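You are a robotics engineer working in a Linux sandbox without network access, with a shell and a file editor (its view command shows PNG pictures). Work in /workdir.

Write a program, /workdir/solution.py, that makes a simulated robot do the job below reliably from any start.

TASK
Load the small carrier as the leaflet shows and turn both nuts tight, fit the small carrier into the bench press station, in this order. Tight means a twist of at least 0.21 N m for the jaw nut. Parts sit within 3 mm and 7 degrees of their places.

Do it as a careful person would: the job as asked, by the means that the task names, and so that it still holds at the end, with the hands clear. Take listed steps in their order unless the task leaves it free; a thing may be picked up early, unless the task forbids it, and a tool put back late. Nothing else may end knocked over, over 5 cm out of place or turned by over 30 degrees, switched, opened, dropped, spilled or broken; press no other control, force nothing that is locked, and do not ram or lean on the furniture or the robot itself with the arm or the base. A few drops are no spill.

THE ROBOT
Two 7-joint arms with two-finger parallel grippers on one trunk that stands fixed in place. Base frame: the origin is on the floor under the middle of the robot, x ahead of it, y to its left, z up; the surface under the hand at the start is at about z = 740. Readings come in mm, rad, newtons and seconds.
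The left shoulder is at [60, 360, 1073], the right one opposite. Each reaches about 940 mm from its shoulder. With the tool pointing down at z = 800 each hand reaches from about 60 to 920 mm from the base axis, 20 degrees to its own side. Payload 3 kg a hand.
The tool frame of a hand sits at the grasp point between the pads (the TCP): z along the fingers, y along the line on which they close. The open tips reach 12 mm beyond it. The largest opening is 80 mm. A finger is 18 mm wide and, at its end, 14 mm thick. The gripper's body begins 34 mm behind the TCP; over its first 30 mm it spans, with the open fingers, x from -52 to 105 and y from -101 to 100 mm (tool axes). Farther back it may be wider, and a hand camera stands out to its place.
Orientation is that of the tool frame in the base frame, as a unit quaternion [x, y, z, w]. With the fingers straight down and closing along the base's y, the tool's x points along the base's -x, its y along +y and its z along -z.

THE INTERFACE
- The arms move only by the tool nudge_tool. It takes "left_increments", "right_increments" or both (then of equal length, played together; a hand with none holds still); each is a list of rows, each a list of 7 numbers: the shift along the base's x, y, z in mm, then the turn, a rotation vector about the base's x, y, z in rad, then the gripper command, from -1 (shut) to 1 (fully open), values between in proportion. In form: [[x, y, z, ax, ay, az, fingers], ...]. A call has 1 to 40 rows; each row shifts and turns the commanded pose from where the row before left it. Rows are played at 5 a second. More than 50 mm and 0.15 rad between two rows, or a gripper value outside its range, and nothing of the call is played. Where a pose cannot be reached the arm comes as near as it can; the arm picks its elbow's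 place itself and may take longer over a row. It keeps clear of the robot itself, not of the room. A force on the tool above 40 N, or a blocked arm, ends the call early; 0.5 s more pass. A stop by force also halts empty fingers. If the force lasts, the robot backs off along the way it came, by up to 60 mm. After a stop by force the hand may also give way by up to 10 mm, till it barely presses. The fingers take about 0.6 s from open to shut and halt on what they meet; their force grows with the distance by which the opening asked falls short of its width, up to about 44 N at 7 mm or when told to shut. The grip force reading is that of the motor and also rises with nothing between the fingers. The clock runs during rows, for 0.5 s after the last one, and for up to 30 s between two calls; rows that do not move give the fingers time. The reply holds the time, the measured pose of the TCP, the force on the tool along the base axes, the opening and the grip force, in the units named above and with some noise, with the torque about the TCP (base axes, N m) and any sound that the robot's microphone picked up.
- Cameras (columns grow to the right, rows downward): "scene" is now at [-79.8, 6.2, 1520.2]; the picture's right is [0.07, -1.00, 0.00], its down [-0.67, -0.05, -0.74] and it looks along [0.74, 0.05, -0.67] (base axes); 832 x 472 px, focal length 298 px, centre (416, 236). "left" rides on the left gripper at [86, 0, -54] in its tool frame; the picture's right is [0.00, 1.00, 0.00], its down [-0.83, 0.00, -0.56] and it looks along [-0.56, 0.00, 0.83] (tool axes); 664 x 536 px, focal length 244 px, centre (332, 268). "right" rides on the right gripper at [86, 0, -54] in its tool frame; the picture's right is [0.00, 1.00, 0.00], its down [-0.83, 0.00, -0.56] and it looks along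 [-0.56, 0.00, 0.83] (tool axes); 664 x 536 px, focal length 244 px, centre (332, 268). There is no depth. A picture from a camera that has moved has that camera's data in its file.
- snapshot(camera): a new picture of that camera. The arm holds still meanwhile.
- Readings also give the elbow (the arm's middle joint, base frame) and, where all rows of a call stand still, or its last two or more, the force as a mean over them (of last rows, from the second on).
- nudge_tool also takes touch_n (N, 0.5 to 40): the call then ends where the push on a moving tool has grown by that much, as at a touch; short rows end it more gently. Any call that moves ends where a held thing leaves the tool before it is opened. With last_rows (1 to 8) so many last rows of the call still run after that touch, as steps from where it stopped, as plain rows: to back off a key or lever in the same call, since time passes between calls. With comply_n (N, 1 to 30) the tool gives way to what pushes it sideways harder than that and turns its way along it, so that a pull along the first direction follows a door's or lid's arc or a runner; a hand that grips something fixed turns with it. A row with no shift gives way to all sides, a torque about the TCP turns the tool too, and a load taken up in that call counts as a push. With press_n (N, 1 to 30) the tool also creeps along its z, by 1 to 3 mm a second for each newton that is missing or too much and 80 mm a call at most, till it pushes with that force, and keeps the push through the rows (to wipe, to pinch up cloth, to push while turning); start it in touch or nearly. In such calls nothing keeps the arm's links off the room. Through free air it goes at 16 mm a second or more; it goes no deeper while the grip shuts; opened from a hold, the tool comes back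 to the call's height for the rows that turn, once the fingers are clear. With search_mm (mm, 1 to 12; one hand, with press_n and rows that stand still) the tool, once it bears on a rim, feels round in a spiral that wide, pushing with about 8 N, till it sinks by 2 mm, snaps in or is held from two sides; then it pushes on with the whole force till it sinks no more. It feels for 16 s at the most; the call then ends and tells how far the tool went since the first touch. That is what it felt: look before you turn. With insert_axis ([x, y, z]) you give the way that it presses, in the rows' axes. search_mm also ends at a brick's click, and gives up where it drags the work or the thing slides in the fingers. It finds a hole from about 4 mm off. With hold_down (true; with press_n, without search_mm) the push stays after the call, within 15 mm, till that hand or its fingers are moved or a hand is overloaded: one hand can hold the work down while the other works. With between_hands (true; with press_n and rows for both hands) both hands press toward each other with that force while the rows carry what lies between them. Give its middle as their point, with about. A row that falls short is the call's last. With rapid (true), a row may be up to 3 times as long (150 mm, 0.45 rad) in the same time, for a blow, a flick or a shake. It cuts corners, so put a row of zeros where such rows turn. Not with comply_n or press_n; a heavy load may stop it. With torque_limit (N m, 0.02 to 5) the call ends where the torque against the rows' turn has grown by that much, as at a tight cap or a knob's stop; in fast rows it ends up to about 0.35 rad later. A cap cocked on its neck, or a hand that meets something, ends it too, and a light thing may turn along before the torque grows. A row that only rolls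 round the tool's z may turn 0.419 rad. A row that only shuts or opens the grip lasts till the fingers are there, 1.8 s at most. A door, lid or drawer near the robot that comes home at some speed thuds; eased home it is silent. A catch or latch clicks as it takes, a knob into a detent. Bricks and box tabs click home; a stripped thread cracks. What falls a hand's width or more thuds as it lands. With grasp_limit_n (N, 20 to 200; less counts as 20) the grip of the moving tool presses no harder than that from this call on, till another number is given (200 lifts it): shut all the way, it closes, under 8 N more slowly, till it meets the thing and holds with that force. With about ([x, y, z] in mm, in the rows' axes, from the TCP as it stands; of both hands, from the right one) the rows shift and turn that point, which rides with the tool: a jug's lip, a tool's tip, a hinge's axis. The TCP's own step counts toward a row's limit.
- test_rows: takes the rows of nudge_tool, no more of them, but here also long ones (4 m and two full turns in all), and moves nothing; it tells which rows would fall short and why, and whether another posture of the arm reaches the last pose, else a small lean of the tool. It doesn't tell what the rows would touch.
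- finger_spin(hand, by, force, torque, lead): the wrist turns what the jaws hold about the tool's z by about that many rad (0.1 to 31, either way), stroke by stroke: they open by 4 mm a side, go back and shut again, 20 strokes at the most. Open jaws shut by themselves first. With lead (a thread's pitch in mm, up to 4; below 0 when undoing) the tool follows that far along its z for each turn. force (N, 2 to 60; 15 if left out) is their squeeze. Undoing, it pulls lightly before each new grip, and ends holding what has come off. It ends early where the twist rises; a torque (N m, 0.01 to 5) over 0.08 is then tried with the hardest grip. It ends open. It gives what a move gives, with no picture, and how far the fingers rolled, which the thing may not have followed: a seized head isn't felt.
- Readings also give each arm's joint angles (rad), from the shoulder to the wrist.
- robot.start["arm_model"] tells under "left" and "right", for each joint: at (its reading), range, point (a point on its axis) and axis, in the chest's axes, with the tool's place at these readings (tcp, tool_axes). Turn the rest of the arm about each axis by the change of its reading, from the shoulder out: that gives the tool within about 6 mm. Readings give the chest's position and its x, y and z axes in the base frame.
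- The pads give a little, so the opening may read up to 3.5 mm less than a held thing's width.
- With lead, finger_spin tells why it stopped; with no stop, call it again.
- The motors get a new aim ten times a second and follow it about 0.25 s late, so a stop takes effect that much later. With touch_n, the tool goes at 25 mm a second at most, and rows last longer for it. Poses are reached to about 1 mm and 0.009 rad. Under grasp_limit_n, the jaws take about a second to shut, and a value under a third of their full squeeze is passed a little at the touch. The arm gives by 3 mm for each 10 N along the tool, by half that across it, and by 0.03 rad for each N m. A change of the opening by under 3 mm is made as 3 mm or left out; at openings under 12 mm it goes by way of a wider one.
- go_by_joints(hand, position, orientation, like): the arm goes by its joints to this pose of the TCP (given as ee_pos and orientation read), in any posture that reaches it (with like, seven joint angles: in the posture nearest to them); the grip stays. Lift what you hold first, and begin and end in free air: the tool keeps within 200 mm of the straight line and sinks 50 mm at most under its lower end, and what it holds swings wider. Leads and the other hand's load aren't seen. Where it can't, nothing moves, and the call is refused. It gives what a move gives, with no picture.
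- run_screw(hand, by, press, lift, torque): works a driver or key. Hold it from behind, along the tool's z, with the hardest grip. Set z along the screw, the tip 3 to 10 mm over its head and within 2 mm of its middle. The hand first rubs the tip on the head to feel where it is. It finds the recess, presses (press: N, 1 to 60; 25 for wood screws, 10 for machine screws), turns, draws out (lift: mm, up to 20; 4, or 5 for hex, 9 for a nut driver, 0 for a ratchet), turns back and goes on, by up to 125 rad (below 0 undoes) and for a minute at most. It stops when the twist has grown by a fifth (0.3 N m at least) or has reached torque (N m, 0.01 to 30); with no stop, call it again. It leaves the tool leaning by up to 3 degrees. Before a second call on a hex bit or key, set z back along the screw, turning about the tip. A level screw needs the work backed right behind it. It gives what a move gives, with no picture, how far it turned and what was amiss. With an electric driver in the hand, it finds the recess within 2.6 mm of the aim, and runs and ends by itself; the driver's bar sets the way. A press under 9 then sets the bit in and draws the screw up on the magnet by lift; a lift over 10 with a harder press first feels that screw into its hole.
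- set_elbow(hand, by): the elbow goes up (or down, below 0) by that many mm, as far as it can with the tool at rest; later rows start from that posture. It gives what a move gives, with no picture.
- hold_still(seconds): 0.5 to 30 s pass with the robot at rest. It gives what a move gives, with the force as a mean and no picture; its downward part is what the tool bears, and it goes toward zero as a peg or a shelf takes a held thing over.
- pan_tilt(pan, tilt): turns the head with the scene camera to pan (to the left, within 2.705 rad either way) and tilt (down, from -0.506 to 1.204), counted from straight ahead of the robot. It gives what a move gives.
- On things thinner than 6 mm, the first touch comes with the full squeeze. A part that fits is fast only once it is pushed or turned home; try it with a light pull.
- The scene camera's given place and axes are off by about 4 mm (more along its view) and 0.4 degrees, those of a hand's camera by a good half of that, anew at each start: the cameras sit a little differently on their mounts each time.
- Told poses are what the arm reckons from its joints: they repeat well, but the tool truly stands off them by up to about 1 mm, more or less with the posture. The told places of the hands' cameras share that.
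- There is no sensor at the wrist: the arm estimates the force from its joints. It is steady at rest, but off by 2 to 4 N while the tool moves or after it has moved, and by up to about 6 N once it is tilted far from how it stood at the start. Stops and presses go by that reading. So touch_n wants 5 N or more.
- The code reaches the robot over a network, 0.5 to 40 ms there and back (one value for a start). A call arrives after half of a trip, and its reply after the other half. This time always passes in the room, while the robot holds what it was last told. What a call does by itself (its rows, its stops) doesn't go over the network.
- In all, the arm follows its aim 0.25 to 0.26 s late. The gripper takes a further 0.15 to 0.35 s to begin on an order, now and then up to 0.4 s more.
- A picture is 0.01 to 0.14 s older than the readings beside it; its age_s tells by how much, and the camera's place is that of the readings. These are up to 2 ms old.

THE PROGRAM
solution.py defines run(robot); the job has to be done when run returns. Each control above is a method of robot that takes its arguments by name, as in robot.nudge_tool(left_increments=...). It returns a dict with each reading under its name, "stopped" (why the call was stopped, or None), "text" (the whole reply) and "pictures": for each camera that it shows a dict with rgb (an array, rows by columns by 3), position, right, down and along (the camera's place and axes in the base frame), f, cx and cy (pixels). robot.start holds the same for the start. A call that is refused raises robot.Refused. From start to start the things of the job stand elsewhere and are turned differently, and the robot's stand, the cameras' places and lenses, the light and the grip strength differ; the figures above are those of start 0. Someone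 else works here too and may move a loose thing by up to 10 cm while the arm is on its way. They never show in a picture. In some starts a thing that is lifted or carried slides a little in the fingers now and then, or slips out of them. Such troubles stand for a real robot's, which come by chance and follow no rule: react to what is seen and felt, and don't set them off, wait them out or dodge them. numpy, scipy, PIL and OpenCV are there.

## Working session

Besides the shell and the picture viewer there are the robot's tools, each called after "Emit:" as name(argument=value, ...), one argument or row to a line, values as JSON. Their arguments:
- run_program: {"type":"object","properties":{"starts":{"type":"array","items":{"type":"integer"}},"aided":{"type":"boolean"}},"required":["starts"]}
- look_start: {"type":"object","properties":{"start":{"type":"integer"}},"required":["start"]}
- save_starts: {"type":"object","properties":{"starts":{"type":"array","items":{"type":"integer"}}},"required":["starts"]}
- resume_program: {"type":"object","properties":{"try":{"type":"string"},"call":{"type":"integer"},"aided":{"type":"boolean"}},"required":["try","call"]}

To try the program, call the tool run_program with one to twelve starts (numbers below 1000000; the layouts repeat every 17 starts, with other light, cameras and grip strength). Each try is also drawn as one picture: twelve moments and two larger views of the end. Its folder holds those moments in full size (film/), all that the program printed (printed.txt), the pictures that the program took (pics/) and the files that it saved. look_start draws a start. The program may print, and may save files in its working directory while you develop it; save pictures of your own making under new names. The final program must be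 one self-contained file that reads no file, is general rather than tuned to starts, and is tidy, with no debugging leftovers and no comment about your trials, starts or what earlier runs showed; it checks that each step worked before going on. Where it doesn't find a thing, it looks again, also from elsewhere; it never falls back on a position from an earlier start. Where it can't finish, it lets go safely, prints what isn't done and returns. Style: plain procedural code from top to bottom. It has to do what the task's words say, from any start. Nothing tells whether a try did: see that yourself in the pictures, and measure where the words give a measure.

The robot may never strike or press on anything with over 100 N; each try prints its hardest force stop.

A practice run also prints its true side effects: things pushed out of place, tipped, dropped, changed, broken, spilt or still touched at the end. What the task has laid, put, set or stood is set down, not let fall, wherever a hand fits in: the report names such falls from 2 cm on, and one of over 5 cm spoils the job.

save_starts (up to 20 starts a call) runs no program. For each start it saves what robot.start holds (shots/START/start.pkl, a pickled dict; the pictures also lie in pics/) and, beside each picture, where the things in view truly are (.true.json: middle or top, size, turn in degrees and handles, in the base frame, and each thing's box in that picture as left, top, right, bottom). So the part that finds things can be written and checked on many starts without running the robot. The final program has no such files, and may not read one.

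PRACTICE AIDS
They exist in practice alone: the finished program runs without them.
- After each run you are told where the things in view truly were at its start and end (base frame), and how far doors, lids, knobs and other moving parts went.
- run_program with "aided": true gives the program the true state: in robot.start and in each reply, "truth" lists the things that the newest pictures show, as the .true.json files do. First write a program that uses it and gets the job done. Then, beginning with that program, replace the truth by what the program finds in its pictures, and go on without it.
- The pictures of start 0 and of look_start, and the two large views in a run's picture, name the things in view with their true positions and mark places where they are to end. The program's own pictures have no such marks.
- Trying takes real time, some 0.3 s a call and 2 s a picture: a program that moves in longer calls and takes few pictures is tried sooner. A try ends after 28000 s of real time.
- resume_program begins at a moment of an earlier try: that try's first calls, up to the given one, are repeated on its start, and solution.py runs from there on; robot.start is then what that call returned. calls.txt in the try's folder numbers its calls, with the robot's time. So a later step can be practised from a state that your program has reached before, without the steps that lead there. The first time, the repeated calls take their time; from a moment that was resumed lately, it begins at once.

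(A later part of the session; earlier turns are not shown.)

```bash
cd /workdir; cat src/d_task.py
```

```text
# ---------------------------------------------------------------- the job's things
# A part is gripped across its own x, with the camera on the side of its y.
# body: half x, half y, bottom and top of what the fingers close on; grip: the TCP over the part's bottom;
# entry: how far over its seat it first meets the stack; rest: how far over it the hand lets go;
# fallen: the turns at which it comes to rest when it doesn't stand.

LYING, FLAT, UPSIDE_DOWN = turn(x=90), turn(z=-90) @ turn(y=90), turn(x=180)
TUMBLED = [LYING, turn(x=102), UPSIDE_DOWN]
PARTS = {
    "dowel": dict(body=(6, 6, 0, 26.4), grip=(0, 0, 23), entry=9, rest=0, fallen=[LYING]),
    "pad": dict(body=(26, 48, 0, 8), grip=(0, 5, 13.8), entry=17, rest=5.5, fallen=[]),
    "side plate": dict(body=(2.7, 25, 0, 34), grip=(0, 0, 41), entry=16, rest=0, fallen=[FLAT] + TUMBLED),
    "head": dict(body=(23, 35.8, 37, 54), grip=(0, 0, 50), entry=29, rest=0, fallen=[]),
    "jaw": dict(body=(18, 80, 0, 10), grip=(0, 0, 13.6), entry=24, rest=0, fallen=[]),
    "nut": dict(body=(15, 15, 5.6, 14.6), grip=(0, 0, 13.5), entry=7, rest=0, fallen=TUMBLED + [turn(x=38)]),
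    "guide": dict(body=(5.8, 5.8, 0, 40), grip=(0, 0, 38), entry=24, rest=0, fallen=[LYING]),
    "drift": dict(body=(7.7, 7.7, 13, 33), grip=(0, 0, 27), entry=13, rest=0, fallen=TUMBLED),
}
ROUND = ("dowel", "nut", "guide", "drift")
REVERSIBLE = ("dowel", "guide")
BOARDS = {"left": "head board", "right": "jaw board"}

# The leaflet's order: name, kind, hand, place on that hand's board, seat in the carrier (x, y, z, yaw).
STACK = [
    ("left dowel", "dowel", "left", (-105, 30, 4), (0, 32, 3, 20)),
    ("right dowel", "dowel", "left", (-105, 75, 4), (0, -32, 3, 160)),
    ("nylon pad", "pad", "left", (60, -62, 14), (0, 0, 12, 0)),
    ("far side plate", "side plate", "left", (-45, -50, 4), (43.5, 0, 3, 0)),
    ("near side plate", "side plate", "left", (-45, 50, 4), (-43.5, 0, 3, 0)),
    ("finned head", "head", "left", (60, 62, 14), (0, 0, 20, 0)),
    ("clamp jaw", "jaw", "right", (62, 0, 18), (0, 0, 74, 180)),
    ("left nut", "nut", "right", (-5.5, -40, 18), (0, 66, 91, 180)),
    ("right nut", "nut", "right", (-5.5, 40, 18), (0, -66, 91, 180)),
]
TOOLS = [
    ("left guide", "guide", "right", (-65, 66, 4), (0, 18, 60, 180)),
    ("right guide", "guide", "right", (-65, 22, 4), (0, -18, 60, 180)),
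    ("left drift", "drift", "right", (-65, -22, 5), (0, 18, 87, 180)),
    ("right drift", "drift", "right", (-65, -66, 5), (0, -18, 87, 180)),
]
NUTS = ["left nut", "right nut"]
JAW_AT_NUTS = 31.0      # the x on its board at which the jaw comes close to the nuts
JAW_TOP = 84.0          # in the carrier
NUT_RUN = 7.5           # from where a nut rests on its stud's tip down to the jaw
PITCH = 1.25
TWIST = 0.22            # N m

# In the press's axes: its bed, the carrier's places along x, and the room that its column and head take.
BED, BED_EDGE = 30.0, -73.5
WORK_PLACE, BEFORE_BED, NOSE_ON_BED = -320.0, -162.0, -105.0
TOWER = box(50, 0, 90, 110, BED, 600)

# Poses of the tool: on a part, on a part that is to be tipped up, and on the carrier, which tips about CAP.
ACROSS = turn(z=-90) @ DOWN
TIPPING = shift(z=16) @ ACROSS @ turn(y=52)
BY_BLOCK = shift(-66, 0, 25) @ DOWN
BY_BAR = shift(-107, 0, 24.5) @ turn(y=-20) @ DOWN
BY_CAP = shift(-151, 0, 28) @ turn(y=-30) @ DOWN
BY_JAW = {hand: shift(0, 69 * s, 81) @ turn(x=-35 * s) @ turn(z=-90 * s) @ DOWN for hand, s in SIDE.items()}
CAP = shift(-153, 0, 2)

bench = {}      # the poses of the press, the boards and the carrier
waiting = {}    # the parts on the boards: kind, board and place on it
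loaded = {}     # the parts in the carrier: kind and seat
held = {}       # the part in the fingers: kind, width, pose in the tool frame and whether it dangles


def stack(without=None):
    """The shape of the carrier with what has been loaded."""
    return joined(SHAPES["carrier"],
                  *[placed(SHAPES[kind], seat) for name, (kind, seat) in loaded.items() if name != without])


def things():
    """What stands on the bench, as shapes with their poses."""
    return ([(stack(), bench["carrier"]), (TOWER, bench["press"])]
            + [(SHAPES[name], bench[name]) for name in ("press", *BOARDS.values())]
            + [(SHAPES[kind], bench[board] @ place) for kind, board, place in waiting.values()])


def width_of(kind):
    return 2 * PARTS[kind]["body"][0]


def corners_of(kind):
    return np.vstack(SHAPES[kind]["corners"])


def outline_of(kind):
    return np.vstack([SHAPES[kind]["edges"][:, :3], corners_of(kind)])


def length_of(kind):
    return corners_of(kind)[:, 2].max()


def middle_of(kind, pose):
    return shift(*moved(pose, (0, 0, length_of(kind) / 2)))


def usual_grasp(kind):
    return shift(*PARTS[kind]["grip"]) @ ACROSS


def equals(kind, pose):
    """The pose, and the others in which a part looks the same."""
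    ends = [pose] + ([pose @ shift(z=length_of(kind)) @ UPSIDE_DOWN] if kind in REVERSIBLE else [])
    spins = sorted(range(-150, 181, 30), key=abs) if kind in ROUND else (0, 180)
    return [end @ turn(z=spin) for end in ends for spin in spins]


def resting(kind, stance):
    """A part's pose when it rests at that turn with its middle over the origin."""
    x, y, _ = middle_of(kind, stance)[:3, 3]
    return shift(-x, -y, -moved(stance, corners_of(kind))[:, 2].min()) @ stance


# ---------------------------------------------------------------- finding things

def overviews(hand, guess):
    """Views from above of the surroundings of a pose, each from another place."""
    for aside_x, aside_y in ((0, 0), (-70, 80), (-70, -80), (-130, 0)):
        x, y = min(guess[0, 3] - 30, 690) + aside_x, guess[1, 3] + aside_y
        travel(hand, within_reach(hand, pose_from(x, y, 975, 0, 14, 0)), 80)
        yield look(hand)


def find(hand, name):
    """Finds the press, a board or the carrier, standing level within 150 mm of where it is thought to be."""
    shape, least = (stack(), 0.55) if name == "carrier" else (SHAPES[name], 0.85 if name == "jaw board" else 0.75)
    for view in overviews(hand, bench[name]):
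        pose, share = search_level(view, shape, bench[name], 150, range(-44, 45, 4))
        if share > least:
            bench[name] = upright(*pose[:2, 3], TABLE, yaw_of(pose))
            return
    raise RuntimeError(f"the {name} was not found")


def survey():
    for hand, name, x, y in (("right", "jaw board", 720, -180), ("left", "head board", 720, 360),
                             ("left", "press", 940, 90), ("left", "carrier", 720, 90)):
        if hand == "left":
            make_way_for(hand)
        bench[name] = upright(x, y, TABLE)
        find(hand, name)
    for name, kind, hand, place, seat in STACK + TOOLS:
        waiting[name] = (kind, BOARDS[hand], upright(*place, seat[3]))


def follow_carrier(view, without=None):
    """Brings the carrier's pose up to date from a close view. Returns whether it was seen."""
    for radius, yaws, least in ((6, (-2, 0, 2), 0.5), (120, range(-30, 31, 3), 0.6)):
        pose, share = search_level(view, stack(without), bench["carrier"], radius, yaws)
        if share > least:
            bench["carrier"] = upright(*pose[:2, 3], TABLE, yaw_of(pose))
            return True
    return False


def over_carrier(hand, place, opening):
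    """Takes the open hand to a place given in the carrier's axes, and makes sure that the carrier is there."""
    for _ in range(5):
        before = bench["carrier"]
        travel(hand, within_reach(hand, before @ place), opening)
        if not follow_carrier(look(hand)):
            find(hand, "carrier")
        elif apart(before @ place, bench["carrier"] @ place) < 4:
            move(hand, within_reach(hand, shift(z=-4) @ bench["carrier"] @ place), step=5)
            return
    raise RuntimeError("the carrier can't be seen clearly")


def over_part(hand, kind, pose):
    """Takes the open hand over a standing part. Returns its pose as seen from there, or None if it isn't seen."""
    for _ in range(4):
        travel(hand, within_reach(hand, shift(z=32) @ pose @ usual_grasp(kind)), width_of(kind) + WIDER)
        seen, share = search_level(behind(look(hand), *things()), SHAPES[kind], pose, 14,
                                   [0] if kind in ROUND else range(-9, 10, 3))
        if share < 0.6:
            return None
        seen = upright(*seen[:2, 3], pose[2, 3], yaw_of(pose if kind in ROUND else seen))
        if apart(seen, pose) < 5:
            return seen
        pose = seen
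    return None


def twins(kind):
    """The middles of the other parts of a kind."""
    return ([middle_of(kind, bench[board] @ place) for other, board, place in waiting.values() if other == kind]
            + [middle_of(kind, bench["carrier"] @ seat) for other, seat in loaded.values() if other == kind])


def sightings(views, kind, centre, radius, relief, count):
    """For each way in which a part can rest, the poses within radius of a place at which that is likeliest."""
    middles, half = tiles(radius)
    poses = []
    for stance in [np.eye(4)] + PARTS[kind]["fallen"]:
        on_end = abs(stance[2, 2]) > 0.99
        if on_end and kind in ROUND:
            yaws = [0]
        else:
            yaws = range(0, 180, 6) if on_end or kind in REVERSIBLE else range(0, 360, 10)
        together, alone = [], []
        for middle in middles:
            place = middle @ upright(*centre[:2, 3], TABLE)
            shifts = grid_of(np.eye(3)[:2], (half, half), 2 * pixel_size(views, place))
            shifts[:, 2] = ground(relief, moved(place, shifts)) - TABLE
            free = np.all([np.linalg.norm((moved(place, shifts) - twin[:3, 3])[:, :2], axis=1) > 9
                           for twin in twins(kind)], axis=0)
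            for pose in [place @ turn(z=yaw) @ resting(kind, stance) for yaw in yaws]:
                merit = free * np.array([merits(view, SHAPES[kind], pose, shifts) for view in views])
                for trials, score in [(together, merit.mean(0))] + [(alone, single) for single in merit]:
                    trials.append((score.max(), shift(*shifts[score.argmax()]) @ pose))
        poses += likeliest(together, count) + likeliest(alone, count // 2)
    return poses


def refine(views, kind, pose, leans, relief):
    """The best match of a part near a pose, at any of the given leans from it, and its share.

    A match counts for less where much of it is hidden, and for nothing where it is another part, is sunk or floats.
    """
    shape, middle = SHAPES[kind], middle_of(kind, pose)
    poses = [middle @ turn(x, y, z) @ inverse(middle) @ pose for x in leans for y in leans for z in (-7, 0, 7)]
    pose, share = search(views, shape, poses, np.eye(3), (5, 5, 8), (3, 3, 3, 8, 8, 8))
    outline = moved(pose, outline_of(kind))
    other = any(np.linalg.norm((middle_of(kind, pose) - twin)[:3, 3]) < 8 for twin in twins(kind))
    sunk = outline[:, 2].max() < np.median(ground(relief, outline)) + 0.6 * min(width_of(kind), length_of(kind))
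    if other or sunk or overlap(maximum_filter(relief, 5), pose, outline_of(kind)) < -5:
        return pose, 0.0
    in_sight = sum(len(seen_edges(view, shape, pose)[0]) for view in views)
    in_all = sum(len(seen_edges(dict(view, solids=[]), shape, pose)[0]) for view in views)
    return pose, share * min(1, in_sight / (0.6 * in_all + 1))


def hand_for_side(hand, pose):
    """The given hand, or the other one where the pose lies well on that one's side."""
    return "left" if pose[1, 3] > 165 else "right" if pose[1, 3] < -150 else hand


def hand_for(hand, pose):
    hand = hand_for_side(hand, pose)
    make_way_for(hand)
    return hand


def look_round(hand, place):
    """Finds the carrier and the boards anew, if they stand near a place."""
    for name in ("carrier", *BOARDS.values()):
        if apart(bench[name], place) < 220:
            find(hand_for(hand, bench[name]), name)


def ranked(views, kind, poses, relief):
    """The matches of a part near the given poses, the best first."""
    views = [behind(view, *things()) for view in views]
    found = [refine(views, kind, pose, (-30, -15, 0, 15, 30), relief) for pose in poses]
    return sorted(found, key=lambda match: -match[1])


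def look_closely(hand, kind, middle, guesses, relief):
    """Looks at a supposed part from near by and from three sides. Returns its pose and its share."""
    hand, views = hand_for(hand, middle), []
    for wound in (-120, 0, 120):
        above = within_reach(hand, pose_from(*middle[:2, 3], middle[2, 3] + 60, 0, 0, middle_yaw(hand, middle) + wound))
        higher = max(0, overlap(relief, above, hand_points(80)) + HEADROOM)
        if higher < 100 and spare_reach(hand, above) > 0:
            travel(hand, shift(z=higher) @ above, 80)
            views.append(look(hand))
    if not views:
        return middle, 0.0
    poses = [guess for guess in guesses if apart(guess, middle) < 25] + sightings(views, kind, middle, 12, relief, 1)
    pose, _ = ranked(views, kind, poses, relief)[0]
    pose, share = refine([behind(view, *things()) for view in views], kind, pose, (-7, 0, 7), relief)
    sunk = overlap(relief, pose, outline_of(kind))
    return shift(z=sunk) @ pose if abs(sunk) < 2 else pose, share


def find_loose(hand, name, kind, lost, last):
    """Finds a part that has fallen or been moved, beginning where it was lost."""
    relief, checked = relief_of(things()), []
    guesses = [last] + [pose for _, other, owner, home, seat in STACK + TOOLS if other == kind
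                        for pose in (bench[BOARDS[owner]] @ upright(*home), bench["carrier"] @ upright(*seat))]
    elsewhere = [bench["press"] @ shift(x, y) for x in (-350, -160) for y in range(-320, 631, 190)]
    for centre in [lost] + sorted(elsewhere, key=lambda centre: apart(centre, lost)):
        views = list(itertools.islice(overviews(hand_for(hand, centre), centre), 3))
        poses = sightings(views, kind, centre, 100, relief, max(3, 10 - 4 * len(PARTS[kind]["fallen"])))
        poses += [guess for guess in guesses if apart(guess, centre) < 150]
        for guess, far_share in ranked(views, kind, poses, relief):
            middle = middle_of(kind, guess)
            if far_share > 0.55 and all(apart(middle, other) > 12 for other in checked):
                checked.append(middle)
                pose, share = look_closely(hand, kind, middle, [guess] + guesses, relief)
                if share > 0.62:
                    return pose
    raise RuntimeError(f"the {name} was not found")


# ---------------------------------------------------------------- choosing a grip
# A hold is a part's pose in the tool frame.

def hold_for_seat(hand, kind, seat, hold, width, relief):
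    """The hold, counted so that the hand fits over the seat; None where it fits in no way."""
    grasp, usual = inverse(hold), usual_grasp(kind)
    as_usual = alike(grasp, usual, 6, 8) and grasp[2, 3] > usual[2, 3] - 2
    for same in equals(kind, hold):
        tool = bench["carrier"] @ seat @ inverse(same)
< truncated lines 311-574 >
...f holding(hand, held["width"]):
            move(hand, shift(z=-height() - 2) @ tool_pose(hand), step=3, touch_n=7)
        if holding(hand, held["width"]) and height() > max(2, rest):
            play(hand, np.zeros((12, 6)), press_n=9, insert_axis=[0, 0, -1], **feeling)
        if holding(hand, held["width"]) and height() < max(2.5, rest):
            return True
    return False


def put_on_seat(hand, seat):
    """Puts the held part on its seat and lets go. Returns whether it did."""
    for _ in range(6):
        hold = hold_for_seat(hand, held["kind"], seat, held["hold"], held["width"], relief_of(things()))
        if hold is None or held["dangles"] or not holding(hand, held["width"]):
            break
        held["hold"] = hold
        if line_up(hand, seat) and insert(hand, seat):
            if PARTS[held["kind"]]["rest"]:
                rise(hand, 1.5)
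            grip(hand, held["width"] + LOOSE)
            rise(hand, 30)
            return True
    return False


def put_on_bench(hand, place):
    """Sets the part down, if it is still held, where it can be gripped anew. Returns where it last stood.

    A part that dangles is not tipped or lowered on the way, and is let down by touch.
    """
    kind, width, pose = held["kind"], held["width"], tool_pose(hand) @ held["hold"]
    way = hold_for_bench(kind, held["hold"], width)
    if holding(hand, width) and (held["dangles"] or way is None):
        place = room_for(hand, kind, held["hold"], width, resting(kind, shift(*-pose[:3, 3]) @ pose))
        carry(hand, shift(z=max(14, (pose - place)[2, 3])) @ place)
    elif holding(hand, width):
        held["hold"], rest = way
        place = room_for(hand, kind, held["hold"], width, rest)
        if carry(hand, shift(z=14) @ place) and (see_hold(look(hand)) or not held["dangles"]):
            sink_to(hand, shift(z=3) @ place @ inverse(held["hold"]))
    let_go(hand)
    return place


def on_seat(kind, pose, seat):
    place = bench["carrier"] @ seat
    return any(alike(same, place, 2.5, 17 if kind in ROUND else 4) and tilt_of(same) < 5
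               and abs(same[2, 3] - place[2, 3]) < 2.5 for same in equals(kind, pose))


def seen_seated(hand, kind, seat):
    """Whether the picture shows a part on its seat."""
    view = look(hand)
    follow_carrier(behind(view, (SHAPES[kind], bench["carrier"] @ seat)))
    view, place = behind(view, (stack(), bench["carrier"])), bench["carrier"] @ seat
    pose, share = search([view], SHAPES[kind], [place], (place[:3, 2], place[:3, 0]), (3, 1), (0.5, 0.4, 3, 1, 1, 1))
    return share > 0.55 and on_seat(kind, pose, seat)


def load(name, hand, seat):
    """Brings a part from its board to its seat, taking it up again wherever it has fallen."""
    slide_carrier(WORK_PLACE)
    kind, board, home = waiting.pop(name)
    make_way_for(hand)
    last, misses = bench[board] @ home, 0
    pose = over_part(hand, kind, last)
    for _ in range(14):
        if pose is None:
            lost = tool_pose(hand)
            look_round(hand, lost)
            slide_carrier(WORK_PLACE)
            pose = find_loose(hand, name, kind, lost, last)
            hand = hand_for(hand, pose)
            if on_seat(kind, pose, seat):
                break
        last, pose = pose, None
        room = (inverse(bench[board]) @ last)[0, 3] - JAW_AT_NUTS
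        if kind == "jaw" and spare_reach(hand, last @ usual_grasp(kind)) < 0 and tilt_of(last) < 2.5 and room > 5:
            pose = over_part(hand, kind, draw_closer(hand, last, min(room, 40)))
            continue
        grasp = next(itertools.islice(grasps_for(hand, kind, last, seat), misses // 2, 2), None)
        if grasp is None:
            if not push_clear(hand, kind, last):
                drag_clear(hand, kind, last)
            misses = 0
        elif not pick(hand, kind, *grasp):
            misses += 1
        elif put_on_seat(hand, seat):
            if seen_seated(hand, kind, seat):
                break
        else:
            last, misses = put_on_bench(hand, last), 0
    else:
        raise RuntimeError(f"the {name} could not be put on its seat")
    loaded[name] = (kind, seat)


# ---------------------------------------------------------------- the carrier on the bench

def take_hold(grasp, width, opening):
    """Grips the carrier with the left hand."""
    make_way_for("left")
    for _ in range(3):
        over_carrier("left", shift(z=40) @ grasp, opening)
        target = within_reach("left", bench["carrier"] @ grasp)
        move("left", target, step=10, touch_n=8)
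        if tool_pose("left")[2, 3] < target[2, 3] + 3:
            grip("left", 0)
            if holding("left", width):
                return
            grip("left", opening)
        rise("left", 40)
    raise RuntimeError("the carrier could not be gripped")


def slide_carrier(along):
    """Slides the carrier by its handle till it stands square before the press, that far along the press's x."""
    place = bench["press"] @ shift(along)
    for _ in range(5):
        if alike(bench["carrier"], place, 12, 5):
            return
        grasp, width = (BY_BAR, 28) if loaded else (BY_BLOCK, 32)
        take_hold(grasp, width, 56)
        grasp_now = inverse(bench["carrier"]) @ tool_pose("left")
        move("left", shift(z=0.5) @ place @ grasp_now, step=10, swing=2.5)
        reached = tool_pose("left") @ inverse(grasp_now)
        bench["carrier"] = upright(*reached[:2, 3], TABLE, yaw_of(reached))
        grip("left", 56)
        rise("left", 40)
        over_carrier("left", shift(z=60) @ grasp, 56)
    raise RuntimeError("the carrier could not be brought before the press")


# ---------------------------------------------------------------- nuts

def roll(angle, swing, lead=0.0, **options):
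    """Turns the right tool about the vertical, following a thread of that lead."""
    count = int(abs(angle) / swing) + 1
    return play("right", [[0, 0, lead * angle / 360 / count, 0, 0, np.radians(angle / count)]] * count, **options)


def around_nut(name):
    """Puts the open fingers round a nut, with the wrist wound back. Returns the nut's gap to the jaw."""
    def grasp():
        centre = bench["carrier"] @ loaded[name][1] @ shift(z=15)
        return pose_from(*centre[:3, 3], 0, 0, middle_yaw("right", centre) + 150)

    if apart(tool_pose("right"), grasp()) > 5:
        over_carrier("right", inverse(bench["carrier"]) @ shift(z=30) @ grasp(), width_of("nut") + WIDER)
        move("right", grasp(), step=10, touch_n=8)
    else:
        roll((coordinates("right", grasp()) - coordinates("right", tool_pose("right")))[5], 23)
    view = look("right")
    if not follow_carrier(view, without=name):
        raise RuntimeError("the carrier can't be seen clearly")
    seat = loaded[name][1]
    pose, share = search([behind(view, (stack(without=name), bench["carrier"]))], SHAPES["nut"],
                         [bench["carrier"] @ seat], [(0, 0, 1)], [4], (0.4, 0.4, 3, 0.1, 0.1, 0.1))
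    if share < 0.5:
        raise RuntimeError(f"the {name} is not on its stud")
    loaded[name] = ("nut", upright(*seat[:2, 3], max(pose[2, 3] - TABLE, JAW_TOP)))
    if np.linalg.norm((grasp() - tool_pose("right"))[:3, 3]) > 0.9:
        move("right", grasp())
    return pose[2, 3] - TABLE - JAW_TOP


def stroke(angle):
    """Turns the nut between the fingers on by that angle, and lets go of it. Returns how far the fingers turned."""
    grip("right", 0)
    before = coordinates("right", tool_pose("right"))[5]
    roll(-angle, 23, PITCH)
    grip("right", width_of("nut") + WIDER)
    return before - coordinates("right", tool_pose("right"))[5]


def run_down(name):
    """Runs a nut down till it just meets the jaw; any farther, and one nut alone would tip the jaw.

    Counting the turns is finer than sight, so the pictures only set a clear miscount right.
    """
    gap = NUT_RUN
    bias = around_nut(name) - gap
    for _ in range(14):
        sunk = stroke(min(300, gap / PITCH * 360)) * PITCH / 360
        loaded[name] = ("nut", shift(z=-sunk) @ loaded[name][1])
        gap -= sunk
        seen = around_nut(name) - bias
        if abs(seen - gap) > 1.3:
            gap = seen
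        if gap < 0.04:
            return
    raise RuntimeError(f"the {name} does not run down")


def tighten(name):
    """Turns a nut till the fingers slip round it. Returns whether it withstood the needed twist before that.

    A weak grip has to turn briskly to pass on enough twist; a strong one stops before it strains the thread.
    """
    around_nut(name)
    grip("right", 0)
    firm = not roll(-30, 6, torque_limit=TWIST)
    if reading("right", "gripper_force") < 33:
        roll(-250, 23, PITCH)
    else:
        roll(-250, 12, PITCH, torque_limit=2 * TWIST)
    grip("right", width_of("nut") + WIDER)
    return firm


def tighten_nuts():
    """Tightens the nuts with the right hand, while the left one holds the carrier.

    They are drawn down by turns, so that the jaw stays level. The sense of twist is coarse, so each nut has to
    prove firm three times.
    """
    slide_carrier(WORK_PLACE)
    take_hold(BY_CAP, 40, 60)
    for name in NUTS:
        run_down(name)
    for name in NUTS[::-1] * 2:
        around_nut(name)
        stroke(20)
    proofs = dict.fromkeys(NUTS, 0)
    for name in NUTS[::-1] * 12:
        proofs[name] += tighten(name)
        if min(proofs.values()) >= 3:
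            break
    else:
        raise RuntimeError("the nuts do not get tight")
    rise("right", 60, step=20)
    grip("left", 60)
    park("right")
    rise("left", 50)


# ---------------------------------------------------------------- the press

def tipped(angle):
    """The carrier with its nose raised by that angle and its handle's cap on the bench."""
    return shift(CAP[0, 3]) @ turn(y=-angle) @ inverse(CAP)


def see_at_press():
    """Looks at the carrier and the press together. Returns the carrier's pose in the press's axes."""
    press = bench["press"]
    along = (inverse(press) @ bench["carrier"])[0, 3]
    stances = [np.eye(4), shift(z=BED)] + [tipped(angle) for angle in range(3, 16, 2)]
    poses = [press @ shift(along + x) @ turn(z=yaw) @ stance
             for x in (-40, 0, 40) for yaw in range(-6, 7, 2) for stance in stances]
    for aside in (0, 50, -50):
        travel("left", press @ shift(min(along - 100, -235), aside, 190) @ turn(y=-5) @ DOWN, 80)
        view = look("left")
        pose, share = search([view], stack(), poses, press[:3, :2].T, (20, 15), (4, 4, 1.5, 1.5, 1.5, 3))
        if share > 0.5:
            bench["carrier"] = pose
            press, share = fit([behind(view, (stack(), pose))], SHAPES["press"], press, (2, 2, 0.7, 0.1, 0.1, 0.3))
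            if share > 0.6:
                bench["press"] = upright(*press[:2, 3], TABLE, yaw_of(press))
            return inverse(bench["press"]) @ pose
    find("left", "carrier")
    return inverse(bench["press"]) @ bench["carrier"]


def nose_onto_bed():
    """Takes the carrier by both ends of its jaw, tips it up on its cap and rests its nose on the press's bed."""
    for hand, grasp in BY_JAW.items():
        travel(hand, bench["carrier"] @ grasp @ shift(z=-40), 56)
        move(hand, bench["carrier"] @ grasp @ shift(z=-25))
        move(hand, bench["carrier"] @ grasp, step=8, touch_n=8)
    for hand in SIDE:
        grip(hand, 0)
    hold = inverse(tool_pose("right")) @ bench["carrier"]
    start = (inverse(bench["press"]) @ bench["carrier"])[0, 3]
    for along, angle, options in ((start, 14, {}), (NOSE_ON_BED, 14, {}), (NOSE_ON_BED, 9, dict(touch_n=12))):
        if all(holding(hand, width_of("jaw")) for hand in SIDE):
            move_together(bench["carrier"] @ CAP, bench["press"] @ shift(along) @ tipped(angle) @ CAP, 12, **options)
            bench["carrier"] = tool_pose("right") @ hold
    for hand in SIDE:
        let_go(hand)
    make_way_for("left")


def push_home(force):
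    """Takes the carrier by its handle, levels it and slides it in. Returns whether it met a stop."""
    target, met = bench["carrier"] @ BY_BAR, False
    travel("left", shift(-15, 0, 45) @ target, 52)
    move("left", shift(-10, 0, 30) @ target, step=10)
    move("left", target, step=8, touch_n=8)
    grip("left", 0)
    if holding("left", 28):
        start = (inverse(bench["press"]) @ bench["carrier"])[0, 3]
        move("left", bench["press"] @ shift(start, 0, BED + 1.5) @ BY_BAR, step=3, swing=1)
        if holding("left", 28):
            met = not move("left", bench["press"] @ shift(14, 0, BED + 1) @ BY_BAR, step=5, touch_n=force)
        stop = (inverse(bench["press"]) @ tool_pose("left") @ inverse(BY_BAR))[0, 3]
        for back in (1.2, 1.7, 1.7):
            move("left", bench["press"] @ shift(stop - back, 0, BED) @ BY_BAR)
        bench["carrier"] = tool_pose("left") @ inverse(BY_BAR)
        met = met and holding("left", 28)
    grip("left", 52)
    move("left", shift(-25, 0, 60) @ tool_pose("left"), step=12)
    return met


def fit_into_press():
    slide_carrier(BEFORE_BED)
    at_stop = False
    for attempt in range(12):
        at = see_at_press()
        nose = moved(at, (54, 0, 0))
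        if at_stop and alike(at, np.eye(4), 1.5 + attempt / 2.5, 3) and abs(at[2, 3] - BED) < 4:
            return
        if nose[0] > BED_EDGE + 10 and nose[2] > BED - 8:
            at_stop = push_home(min(15 + 2 * attempt, 25))
        elif tilt_of(at) < 2.5 and not alike(at, shift(BEFORE_BED), 15, 7):
            slide_carrier(BEFORE_BED)
        else:
            nose_onto_bed()
    raise RuntimeError("the carrier does not go home in the press")


# ---------------------------------------------------------------- the job

def wind_up():
    """Lets go of whatever is still held and takes both hands clear."""
    busy = [hand for hand in SIDE if tool_pose(hand)[2, 3] < TRAVEL_HEIGHT or rig["opening"][hand] == 0]
    for action, hands in ((let_go, busy), (make_way_for, SIDE)):
        for hand in hands:
            with contextlib.suppress(RuntimeError, rig["robot"].Refused):
                action(hand)


def run(robot):
    rig.update(robot=robot, readings=robot.start, opening={"left": 80, "right": 80}, lens={})
    for record in (bench, waiting, loaded, held):
        record.clear()
    left_to_do = ["loading the stack", "tightening the nuts", "loading the guides and drifts", "fitting into the press"]
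    try:
        survey()
        for name, _, hand, _, seat in STACK:
            load(name, hand, upright(*seat))
        left_to_do.pop(0)
        tighten_nuts()
        left_to_do.pop(0)
        for name, _, hand, _, seat in TOOLS:
            load(name, hand, upright(*seat))
        left_to_do.pop(0)
        fit_into_press()
        make_way_for("right")
        print("Done: the carrier is loaded, its nuts are tight and it stands in the press.")
    except (RuntimeError, ValueError, robot.Refused) as trouble:
        print(f"Stopped: {trouble}. Not done: {', '.join(left_to_do)}.")
        wind_up()
```

```bash
cd /workdir; sed -n 305,580p src/d_task.py
```

```text
def hold_for_seat(hand, kind, seat, hold, width, relief):
    """The hold, counted so that the hand fits over the seat; None where it fits in no way."""
    grasp, usual = inverse(hold), usual_grasp(kind)
    as_usual = alike(grasp, usual, 6, 8) and grasp[2, 3] > usual[2, 3] - 2
    for same in equals(kind, hold):
        tool = bench["carrier"] @ seat @ inverse(same)
        if comfortable(hand, tool) if as_usual else usable(hand, tool, width + LOOSE, relief, 5):
            return same
    return None


def hold_for_bench(kind, hold, width):
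    """The hold and the pose of rest, as near to standing as can be, for setting a part down; None if there is none."""
    for stance in [np.eye(4)] + PARTS[kind]["fallen"]:
        rest = resting(kind, stance)
        same = min(equals(kind, hold), key=lambda same: tilt_of(rest @ inverse(same) @ DOWN))
        tool = rest @ inverse(same)
        if tilt_of(tool @ DOWN) < STEEPEST and moved(tool, hand_points(width + LOOSE))[:, 2].min() > 0:
            return same, rest
    return None


def pinch_faces(kind, pose):
    """Where a part can be pinched: the line of closing, the width, and points midway between the two faces."""
    half_x, half_y, bottom, top = PARTS[kind]["body"]
    halves, body = np.array([half_x, half_y, (top - bottom) / 2]), pose @ shift(z=(top + bottom) / 2)
    if kind in ROUND:
        body = body @ turn(z=np.degrees(np.arctan2(-body[2, 0], body[2, 1])))
        spins = range(0, 180, 30) if abs(body[2, 2]) > 0.97 else [0]
        sides = [(body @ turn(z=spin), 0, halves * (0, 0, 1)) for spin in spins]
    else:
        sides = [(body, 0, halves * (0, 1, 1)), (body, 1, halves * (1, 0, 1))]
    end_spans = np.minimum(halves, 2.5 if kind in ROUND else 13) * (1, 1, 0)
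    ends = (pose @ shift(z=length_of(kind) / 2), 2, end_spans)
    for place, axis, spans in sides + [ends]:
        width = (2 * half_x, 2 * half_y, length_of(kind))[axis]
        if abs(place[2, axis]) < 0.65 and width < 80 - LOOSE:
            for sign in (1, -1):
                yield sign * place[:3, axis], width, moved(place, grid_of(np.eye(3), spans, 1.5))


def pinches(hand, kind, pose, relief):
    """The ways to close the fingers on a part as it lies: how awkward each is, the tool's pose and the width."""
    for closing, width, face in pinch_faces(kind, pose):
        sideways = np.cross(closing, (0, 0, -1)) / np.linalg.norm(closing[:2])
        square = shift(*face.mean(0))
        square[:3, :3] = np.stack([sideways, closing, np.cross(sideways, closing)], 1)
        for lean in (0, 18, -18, 35, -35, 44, 52):
            for aside in range(-25, 26, 5):
                tool = square @ shift(aside) @ turn(y=lean) @ shift(z=-3)
                if not comfortable(hand, tool, 5):
                    continue
                tool = tool @ shift(z=min(0, 29 + moved(inverse(tool) @ pose, corners_of(kind))[:, 2].min()))
                higher = max(0, arm_overlap(hand, relief, tool, hand_points(width + LOOSE)) + 0.3)
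                tool = shift(*square[:3, 2] * higher / square[2, 2]) @ tool
                x, _, z = moved(inverse(tool), face).T
                bite = np.min([9 - abs(x), 11.5 - z, z + 4], axis=0).max()
                if bite > 2:
                    yield abs(lean) / 20 + abs(x.mean()) / 5 - min(bite, 6) + 3 * (width != width_of(kind)), tool, width


def grasps_for(hand, kind, pose, seat):
    """The grasps of a part, the handiest first, each as the part's pose, the tool's pose and the width.

    Those that lead straight to the seat come before those that only serve to set the part right.
    """
    relief = relief_of(things())
    if tilt_of(pose) < 2.5:
        pose = upright(*pose[:3, 3], yaw_of(pose))
    for same in equals(kind, pose):
        tool = same @ usual_grasp(kind)
        if tilt_of(same) < 30 and usable(hand, within_reach(hand, tool), width_of(kind) + LOOSE, relief):
            yield same, tool, width_of(kind)
            break
    choices, offered = [], []
    for awkward, tool, width in pinches(hand, kind, pose, maximum_filter(relief, 5)):
        hold = inverse(tool) @ pose
        on_bench = hold_for_bench(kind, hold, width)
        if hold_for_seat(hand, kind, seat, hold, width, relief) is not None:
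            choices.append((awkward, tool, width))
        elif on_bench is not None:
            choices.append((awkward + 5 + tilt_of(on_bench[1]) / 2, tool, width))
    for _, tool, width in sorted(choices, key=lambda choice: choice[0]):
        if not any(alike(tool, other, 60, 25) for other in offered):
            offered.append(tool)
            yield pose, tool, width


def room_for(hand, kind, hold, width, rest):
    """A free, level place near the hand at which it can set a held part to rest, and if possible grip it better."""
    relief = maximum_filter(relief_of(things()), 11)
    radius = np.linalg.norm(moved(rest, corners_of(kind))[:, :2], axis=1).max()
    footprint = grid_of(np.eye(3)[:2], (radius + 10, radius + 10), 2)
    spots = [bench["press"] @ shift(x, y) for x in range(-390, -149, 20) for y in range(-360, 601, 20)]
    spots = [shift(z=ground(relief, spot[:3, 3]) - TABLE) @ spot for spot in spots
             if np.ptp(ground(relief, moved(spot, footprint))) < 0.1
             and min(apart(spot, bench["carrier"]), apart(spot, bench["press"] @ shift(WORK_PLACE))) > 140
             and hand_for_side(hand, spot) == hand]
    places = [spot @ turn(z=yaw) for spot in sorted(spots, key=lambda spot: apart(spot, tool_pose(hand)))
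              for yaw in range(0, 360, 15)]
    setting = (rest @ inverse(hold), width + LOOSE)
    lying = PARTS[kind]["fallen"] and tilt_of(rest) > 1
    better = (TIPPING, 70) if lying else (usual_grasp(kind), width_of(kind) + WIDER)
    for grasps, place in itertools.product(([setting, better], [setting]), places):
        if all(usable(hand, place @ grasp, opening, relief, 10) for grasp, opening in grasps):
            return place @ rest
    raise RuntimeError(f"there is no room to set a {kind} down")


# ---------------------------------------------------------------- loading

def draw_closer(hand, jaw, by):
    """Hooks both fingers behind a jaw that lies too far off to be gripped, and draws it closer."""
    outward = jaw if abs(wrapped(yaw_of(jaw) - bearing(hand, jaw))) < 90 else jaw @ turn(z=180)
    hook = outward @ shift(31, 0, 17.5) @ turn(y=-35) @ turn(z=180) @ DOWN
    travel(hand, shift(z=30) @ hook, 44)
    if not move(hand, hook, step=6, touch_n=10):
        rise(hand, 1.5)
    move(hand, shift(*-(by + 6) * outward[:3, 0]) @ tool_pose(hand), step=4, touch_n=30)
    move(hand, shift(*5 * outward[:3, 0]) @ tool_pose(hand), shift(z=40) @ hook, step=12)
    return shift(*-by * outward[:3, 0]) @ jaw


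def ways_out(kind, pose, relief):
    """Level shifts that would take a part toward open ground, the best first."""
    surroundings = maximum_filter(relief, 41)

    def crowding(way):
        there = shift(*way) @ pose
        bumps = [overlap(relief, shift(*way * share) @ pose, outline_of(kind)) for share in (0.25, 0.5, 0.75, 1)]
        near_edge = max(0, -400 - (inverse(bench["press"]) @ there)[0, 3])
        return 10 * np.maximum(bumps, 1).sum() + ground(surroundings, moved(there, outline_of(kind))).mean() + near_edge

    ways = sorted((moved(turn(z=yaw_of(pose) + angle), (30, 0, 0)) for angle in range(0, 360, 15)), key=crowding)
    return ways[:1] + [way for way in ways[1:] if crowding(way) < crowding(np.zeros(3))]


def push_clear(hand, kind, pose):
    """Pushes a flat part that the fingers can't get round toward open ground. Returns whether there was room to."""
    relief, outline = relief_of(things()), moved(pose, outline_of(kind))
    if np.ptp(outline[:, 2]) > 11:
        return False
    crowded = maximum_filter(relief_of(things() + [(SHAPES[kind], pose)]), 5)
    for way, lean, yaw in itertools.product(ways_out(kind, pose, relief), (0, 20), (0, 180, 90, -90)):
        line = upright(*middle_of(kind, pose)[:2, 3], outline[:, 2].min(), np.degrees(np.arctan2(way[1], way[0])))
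        along, across, _ = moved(inverse(line), outline).T
        behind_it = along[abs(across) < 16].min() - (20 if yaw % 180 else 14)
        tool = line @ shift(behind_it, 0, 14 + lean / 8) @ turn(y=-lean) @ turn(z=yaw) @ DOWN
        pushed = [shift(*way * share) @ tool for share in (0.4, 0.8, 1.2)]
        if usable(hand, tool, 2, crowded) and all(usable(hand, there, 2, relief) for there in pushed):
            travel(hand, shift(z=25) @ tool, 2)
            if move(hand, tool, step=5, touch_n=8):
                move(hand, pushed[-1], step=3, touch_n=15)
                move(hand, shift(*-way / 10) @ tool_pose(hand))
            rise(hand, 35)
            return True
    return False


def drag_clear(hand, kind, pose):
    """Sets the shut fingers on a part that they can't get round, and drags it toward open ground."""
    relief, middle = relief_of(things()), middle_of(kind, pose)
    way = ways_out(kind, pose, relief)[0]
    for aside, lean, yaw in itertools.product((0, 5, -5, 10, -10), (0, 20, 40), range(0, 360, 15)):
        tool = middle @ shift(z=1) @ turn(z=yaw) @ DOWN @ turn(y=lean) @ shift(7 * np.sign(lean), aside, -12)
        if all(usable(hand, shift(*way * share) @ tool, 0, relief) for share in (0, 0.5, 1)):
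            travel(hand, shift(z=length_of(kind) / 2 + 15) @ tool, 2)
            if not move(hand, tool, step=3, touch_n=5):
                pressed = shift(z=-1.5) @ tool_pose(hand)
                move(hand, pressed, shift(*way) @ pressed, step=3, touch_n=20)
            rise(hand, 35)
            return
    raise RuntimeError(f"a {kind} lies where the fingers can't get at it")


def pick(hand, kind, pose, square, width):
    """Closes the fingers on a part from a tool pose that is square to it. Returns whether they hold it."""
    grasp = within_reach(hand, square)
    back = np.array([0, 0, 1]) - square[2, 1] * square[:3, 1]
    travel(hand, shift(*28 * back) @ grasp, width + LOOSE)
    move(hand, shift(*24 * back) @ grasp)
    move(hand, grasp, step=10, touch_n=8)
    if tool_pose(hand)[2, 3] < grasp[2, 3] + 3:
        grip(hand, 0)
        if holding(hand, width):
            missed = inverse(square) @ tool_pose(hand)
            pitch = np.degrees(np.arctan2(missed[0, 2], missed[2, 2]))
            held.update(kind=kind, width=width, dangles=False,
                        hold=inverse(square @ shift(missed[0, 3], 0, missed[2, 3]) @ turn(y=pitch)) @ pose)
            return True
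        grip(hand, width + LOOSE)
    rise(hand, 35)
    return False


def carry(hand, goal, short_by=0):
    """Takes the held part to a pose, or that far short of it, by the lowest clear way. Returns whether it did."""
    here, there = tool_pose(hand), goal @ inverse(held["hold"])
    stages = [] if short_by else [([there], 12)]
    if not alike(here, there, 15, 15):
        low, high = corners_of(held["kind"]).min(0) - (5, 5, 0), corners_of(held["kind"]).max(0) + (5, 5, 0)
        points = np.vstack([hand_points(held["width"]), moved(held["hold"], box_points(*zip(low, high), 3))])
        detour, relief = shift(*(bench["carrier"] @ shift(110) - there)[:2, 3]) @ there, relief_of(things())
        ways = [[here, there]] + ([[here, detour, there]] if comfortable(hand, detour, 5) else [])
        routes = [low_route(hand, way, points, relief) for way in ways]
        route = [pose_from(*waypoint) for waypoint in min(routes, key=lambda route: route[:, 2].max() + len(route))]
        while len(route) > 1 and apart(route[-1], there) < short_by:
            route.pop()
        stages = [(route[:1], 8), (route[1:], 25)] + stages
    return all(move(hand, *poses, step=step) and holding(hand, held["width"]) for poses, step in stages)


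def see_hold(view):
    """Brings the hold up to date from a picture. Returns whether the part sits in the fingers as it did.

    A part that has slid far, or can't be made out at all, is taken to dangle.
    """
    tool, shape, hold = view["tool"], SHAPES[held["kind"]], held["hold"]
    into_part = np.kron(np.eye(2), abs(hold[:3, :3].T))
    level = np.cross(tool[:3, 1], (0, 0, 1))
    ways, spread = (np.cross(level, tool[:3, 1]), level), into_part @ (1.5, 0.3, 2, 1.5, 3, 0.5)
    pose, share = fit([view], shape, tool @ hold, into_part @ (0.5, 0.2, 0.3, 0.7, 0.5, 0.2))
    poses = [tool @ turn(y=pitch) @ hold for pitch in range(-24, 25, 3)]
    slid, slid_share = search([view], shape, poses, ways, (14, 2), spread)
    poses = [shift(z=-sag) @ tool @ turn(y=pitch) @ hold for pitch in range(-60, 61, 4) for sag in (8, 24)]
    hung, hung_share = search([view], shape, poses, ways, (9, 14), spread)
    if hung_share > max(share + 0.2, slid_share + 0.2, 0.7):
        held.update(hold=inverse(tool) @ hung, dangles=True)
    elif slid_share > max(share + 0.12, 0.55):
        held["hold"] = inverse(tool) @ slid
    elif max(share, slid_share) < 0.4:
        held["dangles"] = True
    else:
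        if share > 0.5:
            held["hold"] = inverse(tool) @ pose
        return True
    return False


def line_up(hand, seat):
    """Holds the part just over its seat, true to it by sight. Returns whether it is there.

    The hold is also checked on the way in, since a part that hangs lower would push the carrier along.
    """
    entrance = shift(z=PARTS[held["kind"]]["entry"]) @ seat
    goal = shift(z=11) @ bench["carrier"] @ entrance
    distance = apart(tool_pose(hand) @ held["hold"], goal)
    for short_by in [stop for stop in (105, 50) if distance > stop + 30] + [0]:
        if not carry(hand, goal, short_by):
            return False
        view = look(hand)
        if not (holding(hand, held["width"]) and see_hold(behind(view, (stack(), bench["carrier"])))):
            return False
    if not follow_carrier(behind(view, (SHAPES[held["kind"]], view["tool"] @ held["hold"]))):
        return False
    hover = bench["carrier"] @ entrance @ inverse(held["hold"])
    if not alike(hover, tool_pose(hand), 4, 3):
        return False
    sink_to(hand, shift(z=2) @ hover)
    return holding(hand, held["width"])


def insert(hand, seat):
    """Lowers a lined-up part, feeling for the way where a rim holds it up. Returns whether it is on its seat."""
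    def height():
        return (tool_pose(hand) @ held["hold"])[2, 3] - TABLE - seat[2, 3] - rest

    rest = PARTS[held["kind"]]["rest"]
    for feeling in ({}, {"search_mm": 4}, {"search_mm": 4}):
        if holding(hand, held["width"]):
            move(hand, shift(z=-height() - 2) @ tool_pose(hand), step=3, touch_n=7)
        if holding(hand, held["width"]) and height() > max(2, rest):
            play(hand, np.zeros((12, 6)), press_n=9, insert_axis=[0, 0, -1], **feeling)
        if holding(hand, held["width"]) and height() < max(2.5, rest):
            return True
    return False
```

```bash
cd /workdir; cat mk.sh; cat src/z_debug.py | head -120; ls runs | tail -20
```

```text
#!/bin/sh
cd /workdir
if [ "$1" = final ]; then cat src/a_shapes.py src/b_vision.py src/c_motion.py src/d_task.py > solution.py
else cat src/a_shapes.py src/b_vision.py src/c_motion.py src/d_task.py src/z_debug.py $1 > solution.py; fi
python -m py_compile solution.py && wc -l solution.py


# ---- development hooks
import pickle as _pk, traceback as _tb, sys as _sys
np.set_printoptions(precision=1, suppress=True, linewidth=200)
_D = {"log": [], "truth": [], "depth": 0, "n": 0, "calls": 0}
_TN = {"dowel": "carrier dowel", "side plate": "side plate", "pad": "nylon pad", "head": "finned head", "jaw": "clamp jaw",
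       "guide": "short guide", "drift": "guide drift", "nut": "jaw nut"}


_print, _LOG = print, open("log.txt", "w")


def print(*a):
    _print(*a, file=_LOG, flush=True)
    if str(a[0]).startswith(("Done", "Stopped")):
        _print(*a)


def _p(pose):
    return "(%.1f %.1f %.1f y%.1f t%.1f)" % (*pose[:3, 3], yaw_of(pose), tilt_of(pose))


def _say(*a):
    print("%6.1f c%d" % (rig["readings"]["t"], _D["calls"]), *a)


def _true(kind, pose):
    name = _TN.get(kind, "small carrier")
    L = [t for t in _D["truth"] if t["name"] == name]
    if not L:
        return ""
    at = moved(pose, (-49.5, 0, 49)) if name == "small carrier" else pose[:3, 3]
    t = min(L, key=lambda t: np.linalg.norm(t["centre"][:2] - at[:2]))
    return "| true-est %s z %s yaw %s tilt %s" % (t["centre"][:2] - at[:2], t["foot_top_z"], t["yaw"] + 90, t["tilt"])


def _kind(shape):
    return next((k for k, s in SHAPES.items() if s is shape), "stack")


class _Robot:
    def __init__(s, r):
        s.r, s.start, s.Refused = r, r.start, r.Refused

    def __getattr__(s, name):
        def call(**k):
            out = getattr(s.r, name)(**k)
            _D["calls"] += 1
            if name == "snapshot":
                _D["truth"] = out.get("truth", [])
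            elif name == "go_by_joints":
                print("%6.1f c%d" % (out["t"], _D["calls"]), "  by joints", k["hand"], np.array(rig["readings"][k["hand"] + "_joint angles"]), np.array(out[k["hand"] + "_joint angles"]), out["stopped"] or "")
            elif name == "nudge_tool":
                h = "left" if "left_increments" in k else "right"
                opts = {a: b for a, b in k.items() if "incre" not in a}
                extra = [l for l in out["text"].split("\n") if l and "joints allow" not in l and not l.startswith(("hardest press", "stops so far", "left_", "right_", "t:", "chest", "head pan", "truth", "stopped", "left joints", "right joints"))]
                if "about" in k:
                    for hh in SIDE:
                        print("%6.1f c%d" % (out["t"], _D["calls"]), "   both", hh[0], np.array(out[hh + "_ee_pos"]), "F", out[hh + "_ft_force"], "T", out[hh + "_ft_torque"], "w", out[hh + "_grip_width"], out[hh + "_gripper_force"], out["stopped"] or "", [e[:200] for e in extra] or "")
                elif out["stopped"] or opts or extra or (len(k[h + "_increments"]) == 2 and not np.any(np.array(k[h + "_increments"])[:, :6])) or _sys._getframe(3).f_code.co_name == "roll":
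                    print("%6.1f c%d" % (out["t"], _D["calls"]), "  ", h[0], _sys._getframe(4).f_code.co_name.replace("<genexpr>", "carry"), opts, np.array(out[h + "_ee_pos"]), "F", out[h + "_ft_force"], "Tz", out[h + "_ft_torque"][2],
                          "w", out[h + "_grip_width"], out[h + "_gripper_force"], "STOP " + out["stopped"].split(":")[-1][:45] if out["stopped"] else "", [e[:400] for e in extra] or "")
            return out
        return call


def _wrap(name):
    inner = globals()[name]

    def outer(view, shape, *a, **k):
        _D["depth"] += 1
        try:
            out = inner(view, shape, *a, **k)
        finally:
            _D["depth"] -= 1
        if _D["depth"] == 0 and _sys._getframe(1).f_code.co_name not in ("lens_pose", "refine"):
            pose, share = out
            kind = _kind(shape)
            _say("  #%d" % _D["calls"], _sys._getframe(1).f_code.co_name, kind, _p(pose), "share %.2f" % share,
                 _true(kind, pose) if kind in _TN or kind in ("stack", "carrier") else "")
            _D["log"].append(dict(call=_D["calls"], by=_sys._getframe(1).f_code.co_name, kind=kind, pose=pose, share=share, args=a, loaded=dict(loaded), bench=dict(bench),
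                                  waiting=dict(waiting), held=dict(held), views=[{k: v for k, v in w.items() if k not in ("rgb", "maps", "solids")} for w in (view if isinstance(view, list) else [view])], truth=_D["truth"], r={k: v for k, v in rig["readings"].items() if k not in ("pictures", "text", "truth")}))
        return out
    globals()[name] = outer


for _n in ("fit", "search", "search_level"):
    _wrap(_n)


def _announce(name):
    inner = globals()[name]

    def outer(*a, **k):
        _say("==", name, *[x for x in a[:2] if isinstance(x, str)])
        _D.setdefault("states", {})[_D["calls"]] = (name, a, dict(bench), dict(loaded), dict(rig["lens"]), dict(rig["opening"]), dict(waiting), dict(held))
        return inner(*a, **k)
    globals()[name] = outer


for _n in ("load", "slide_carrier", "tighten_nuts", "run_down", "tighten", "nose_onto_bed", "push_home", "draw_closer", "find_loose", "fit_into_press", "put_on_bench", "see_at_press", "drag_clear", "push_clear", "wind_up"):
    _announce(_n)
_sink = sink_to


def sink_to(hand, pose):
    _sink(hand, pose)
    _say("   sunk err", coordinates(hand, tool_pose(hand)) - coordinates(hand, pose))


_look = look


def look(hand):
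    view = _look(hand)
    view.update(call=_D["calls"], hand=hand, width=reading(hand, "grip_width"))
    return view


064_start107
065_start2
066_start112
066_start113
066_start114
066_start115
066_start116
066_start117
066_start118
066_start119
066_start120
066_start121
066_start122
066_start123
067_start112
068_start112
069_start121
070_start121
071_start121
072_start112
```

```bash
cd /workdir; ./mk.sh
```

```text
1809 solution.py
```

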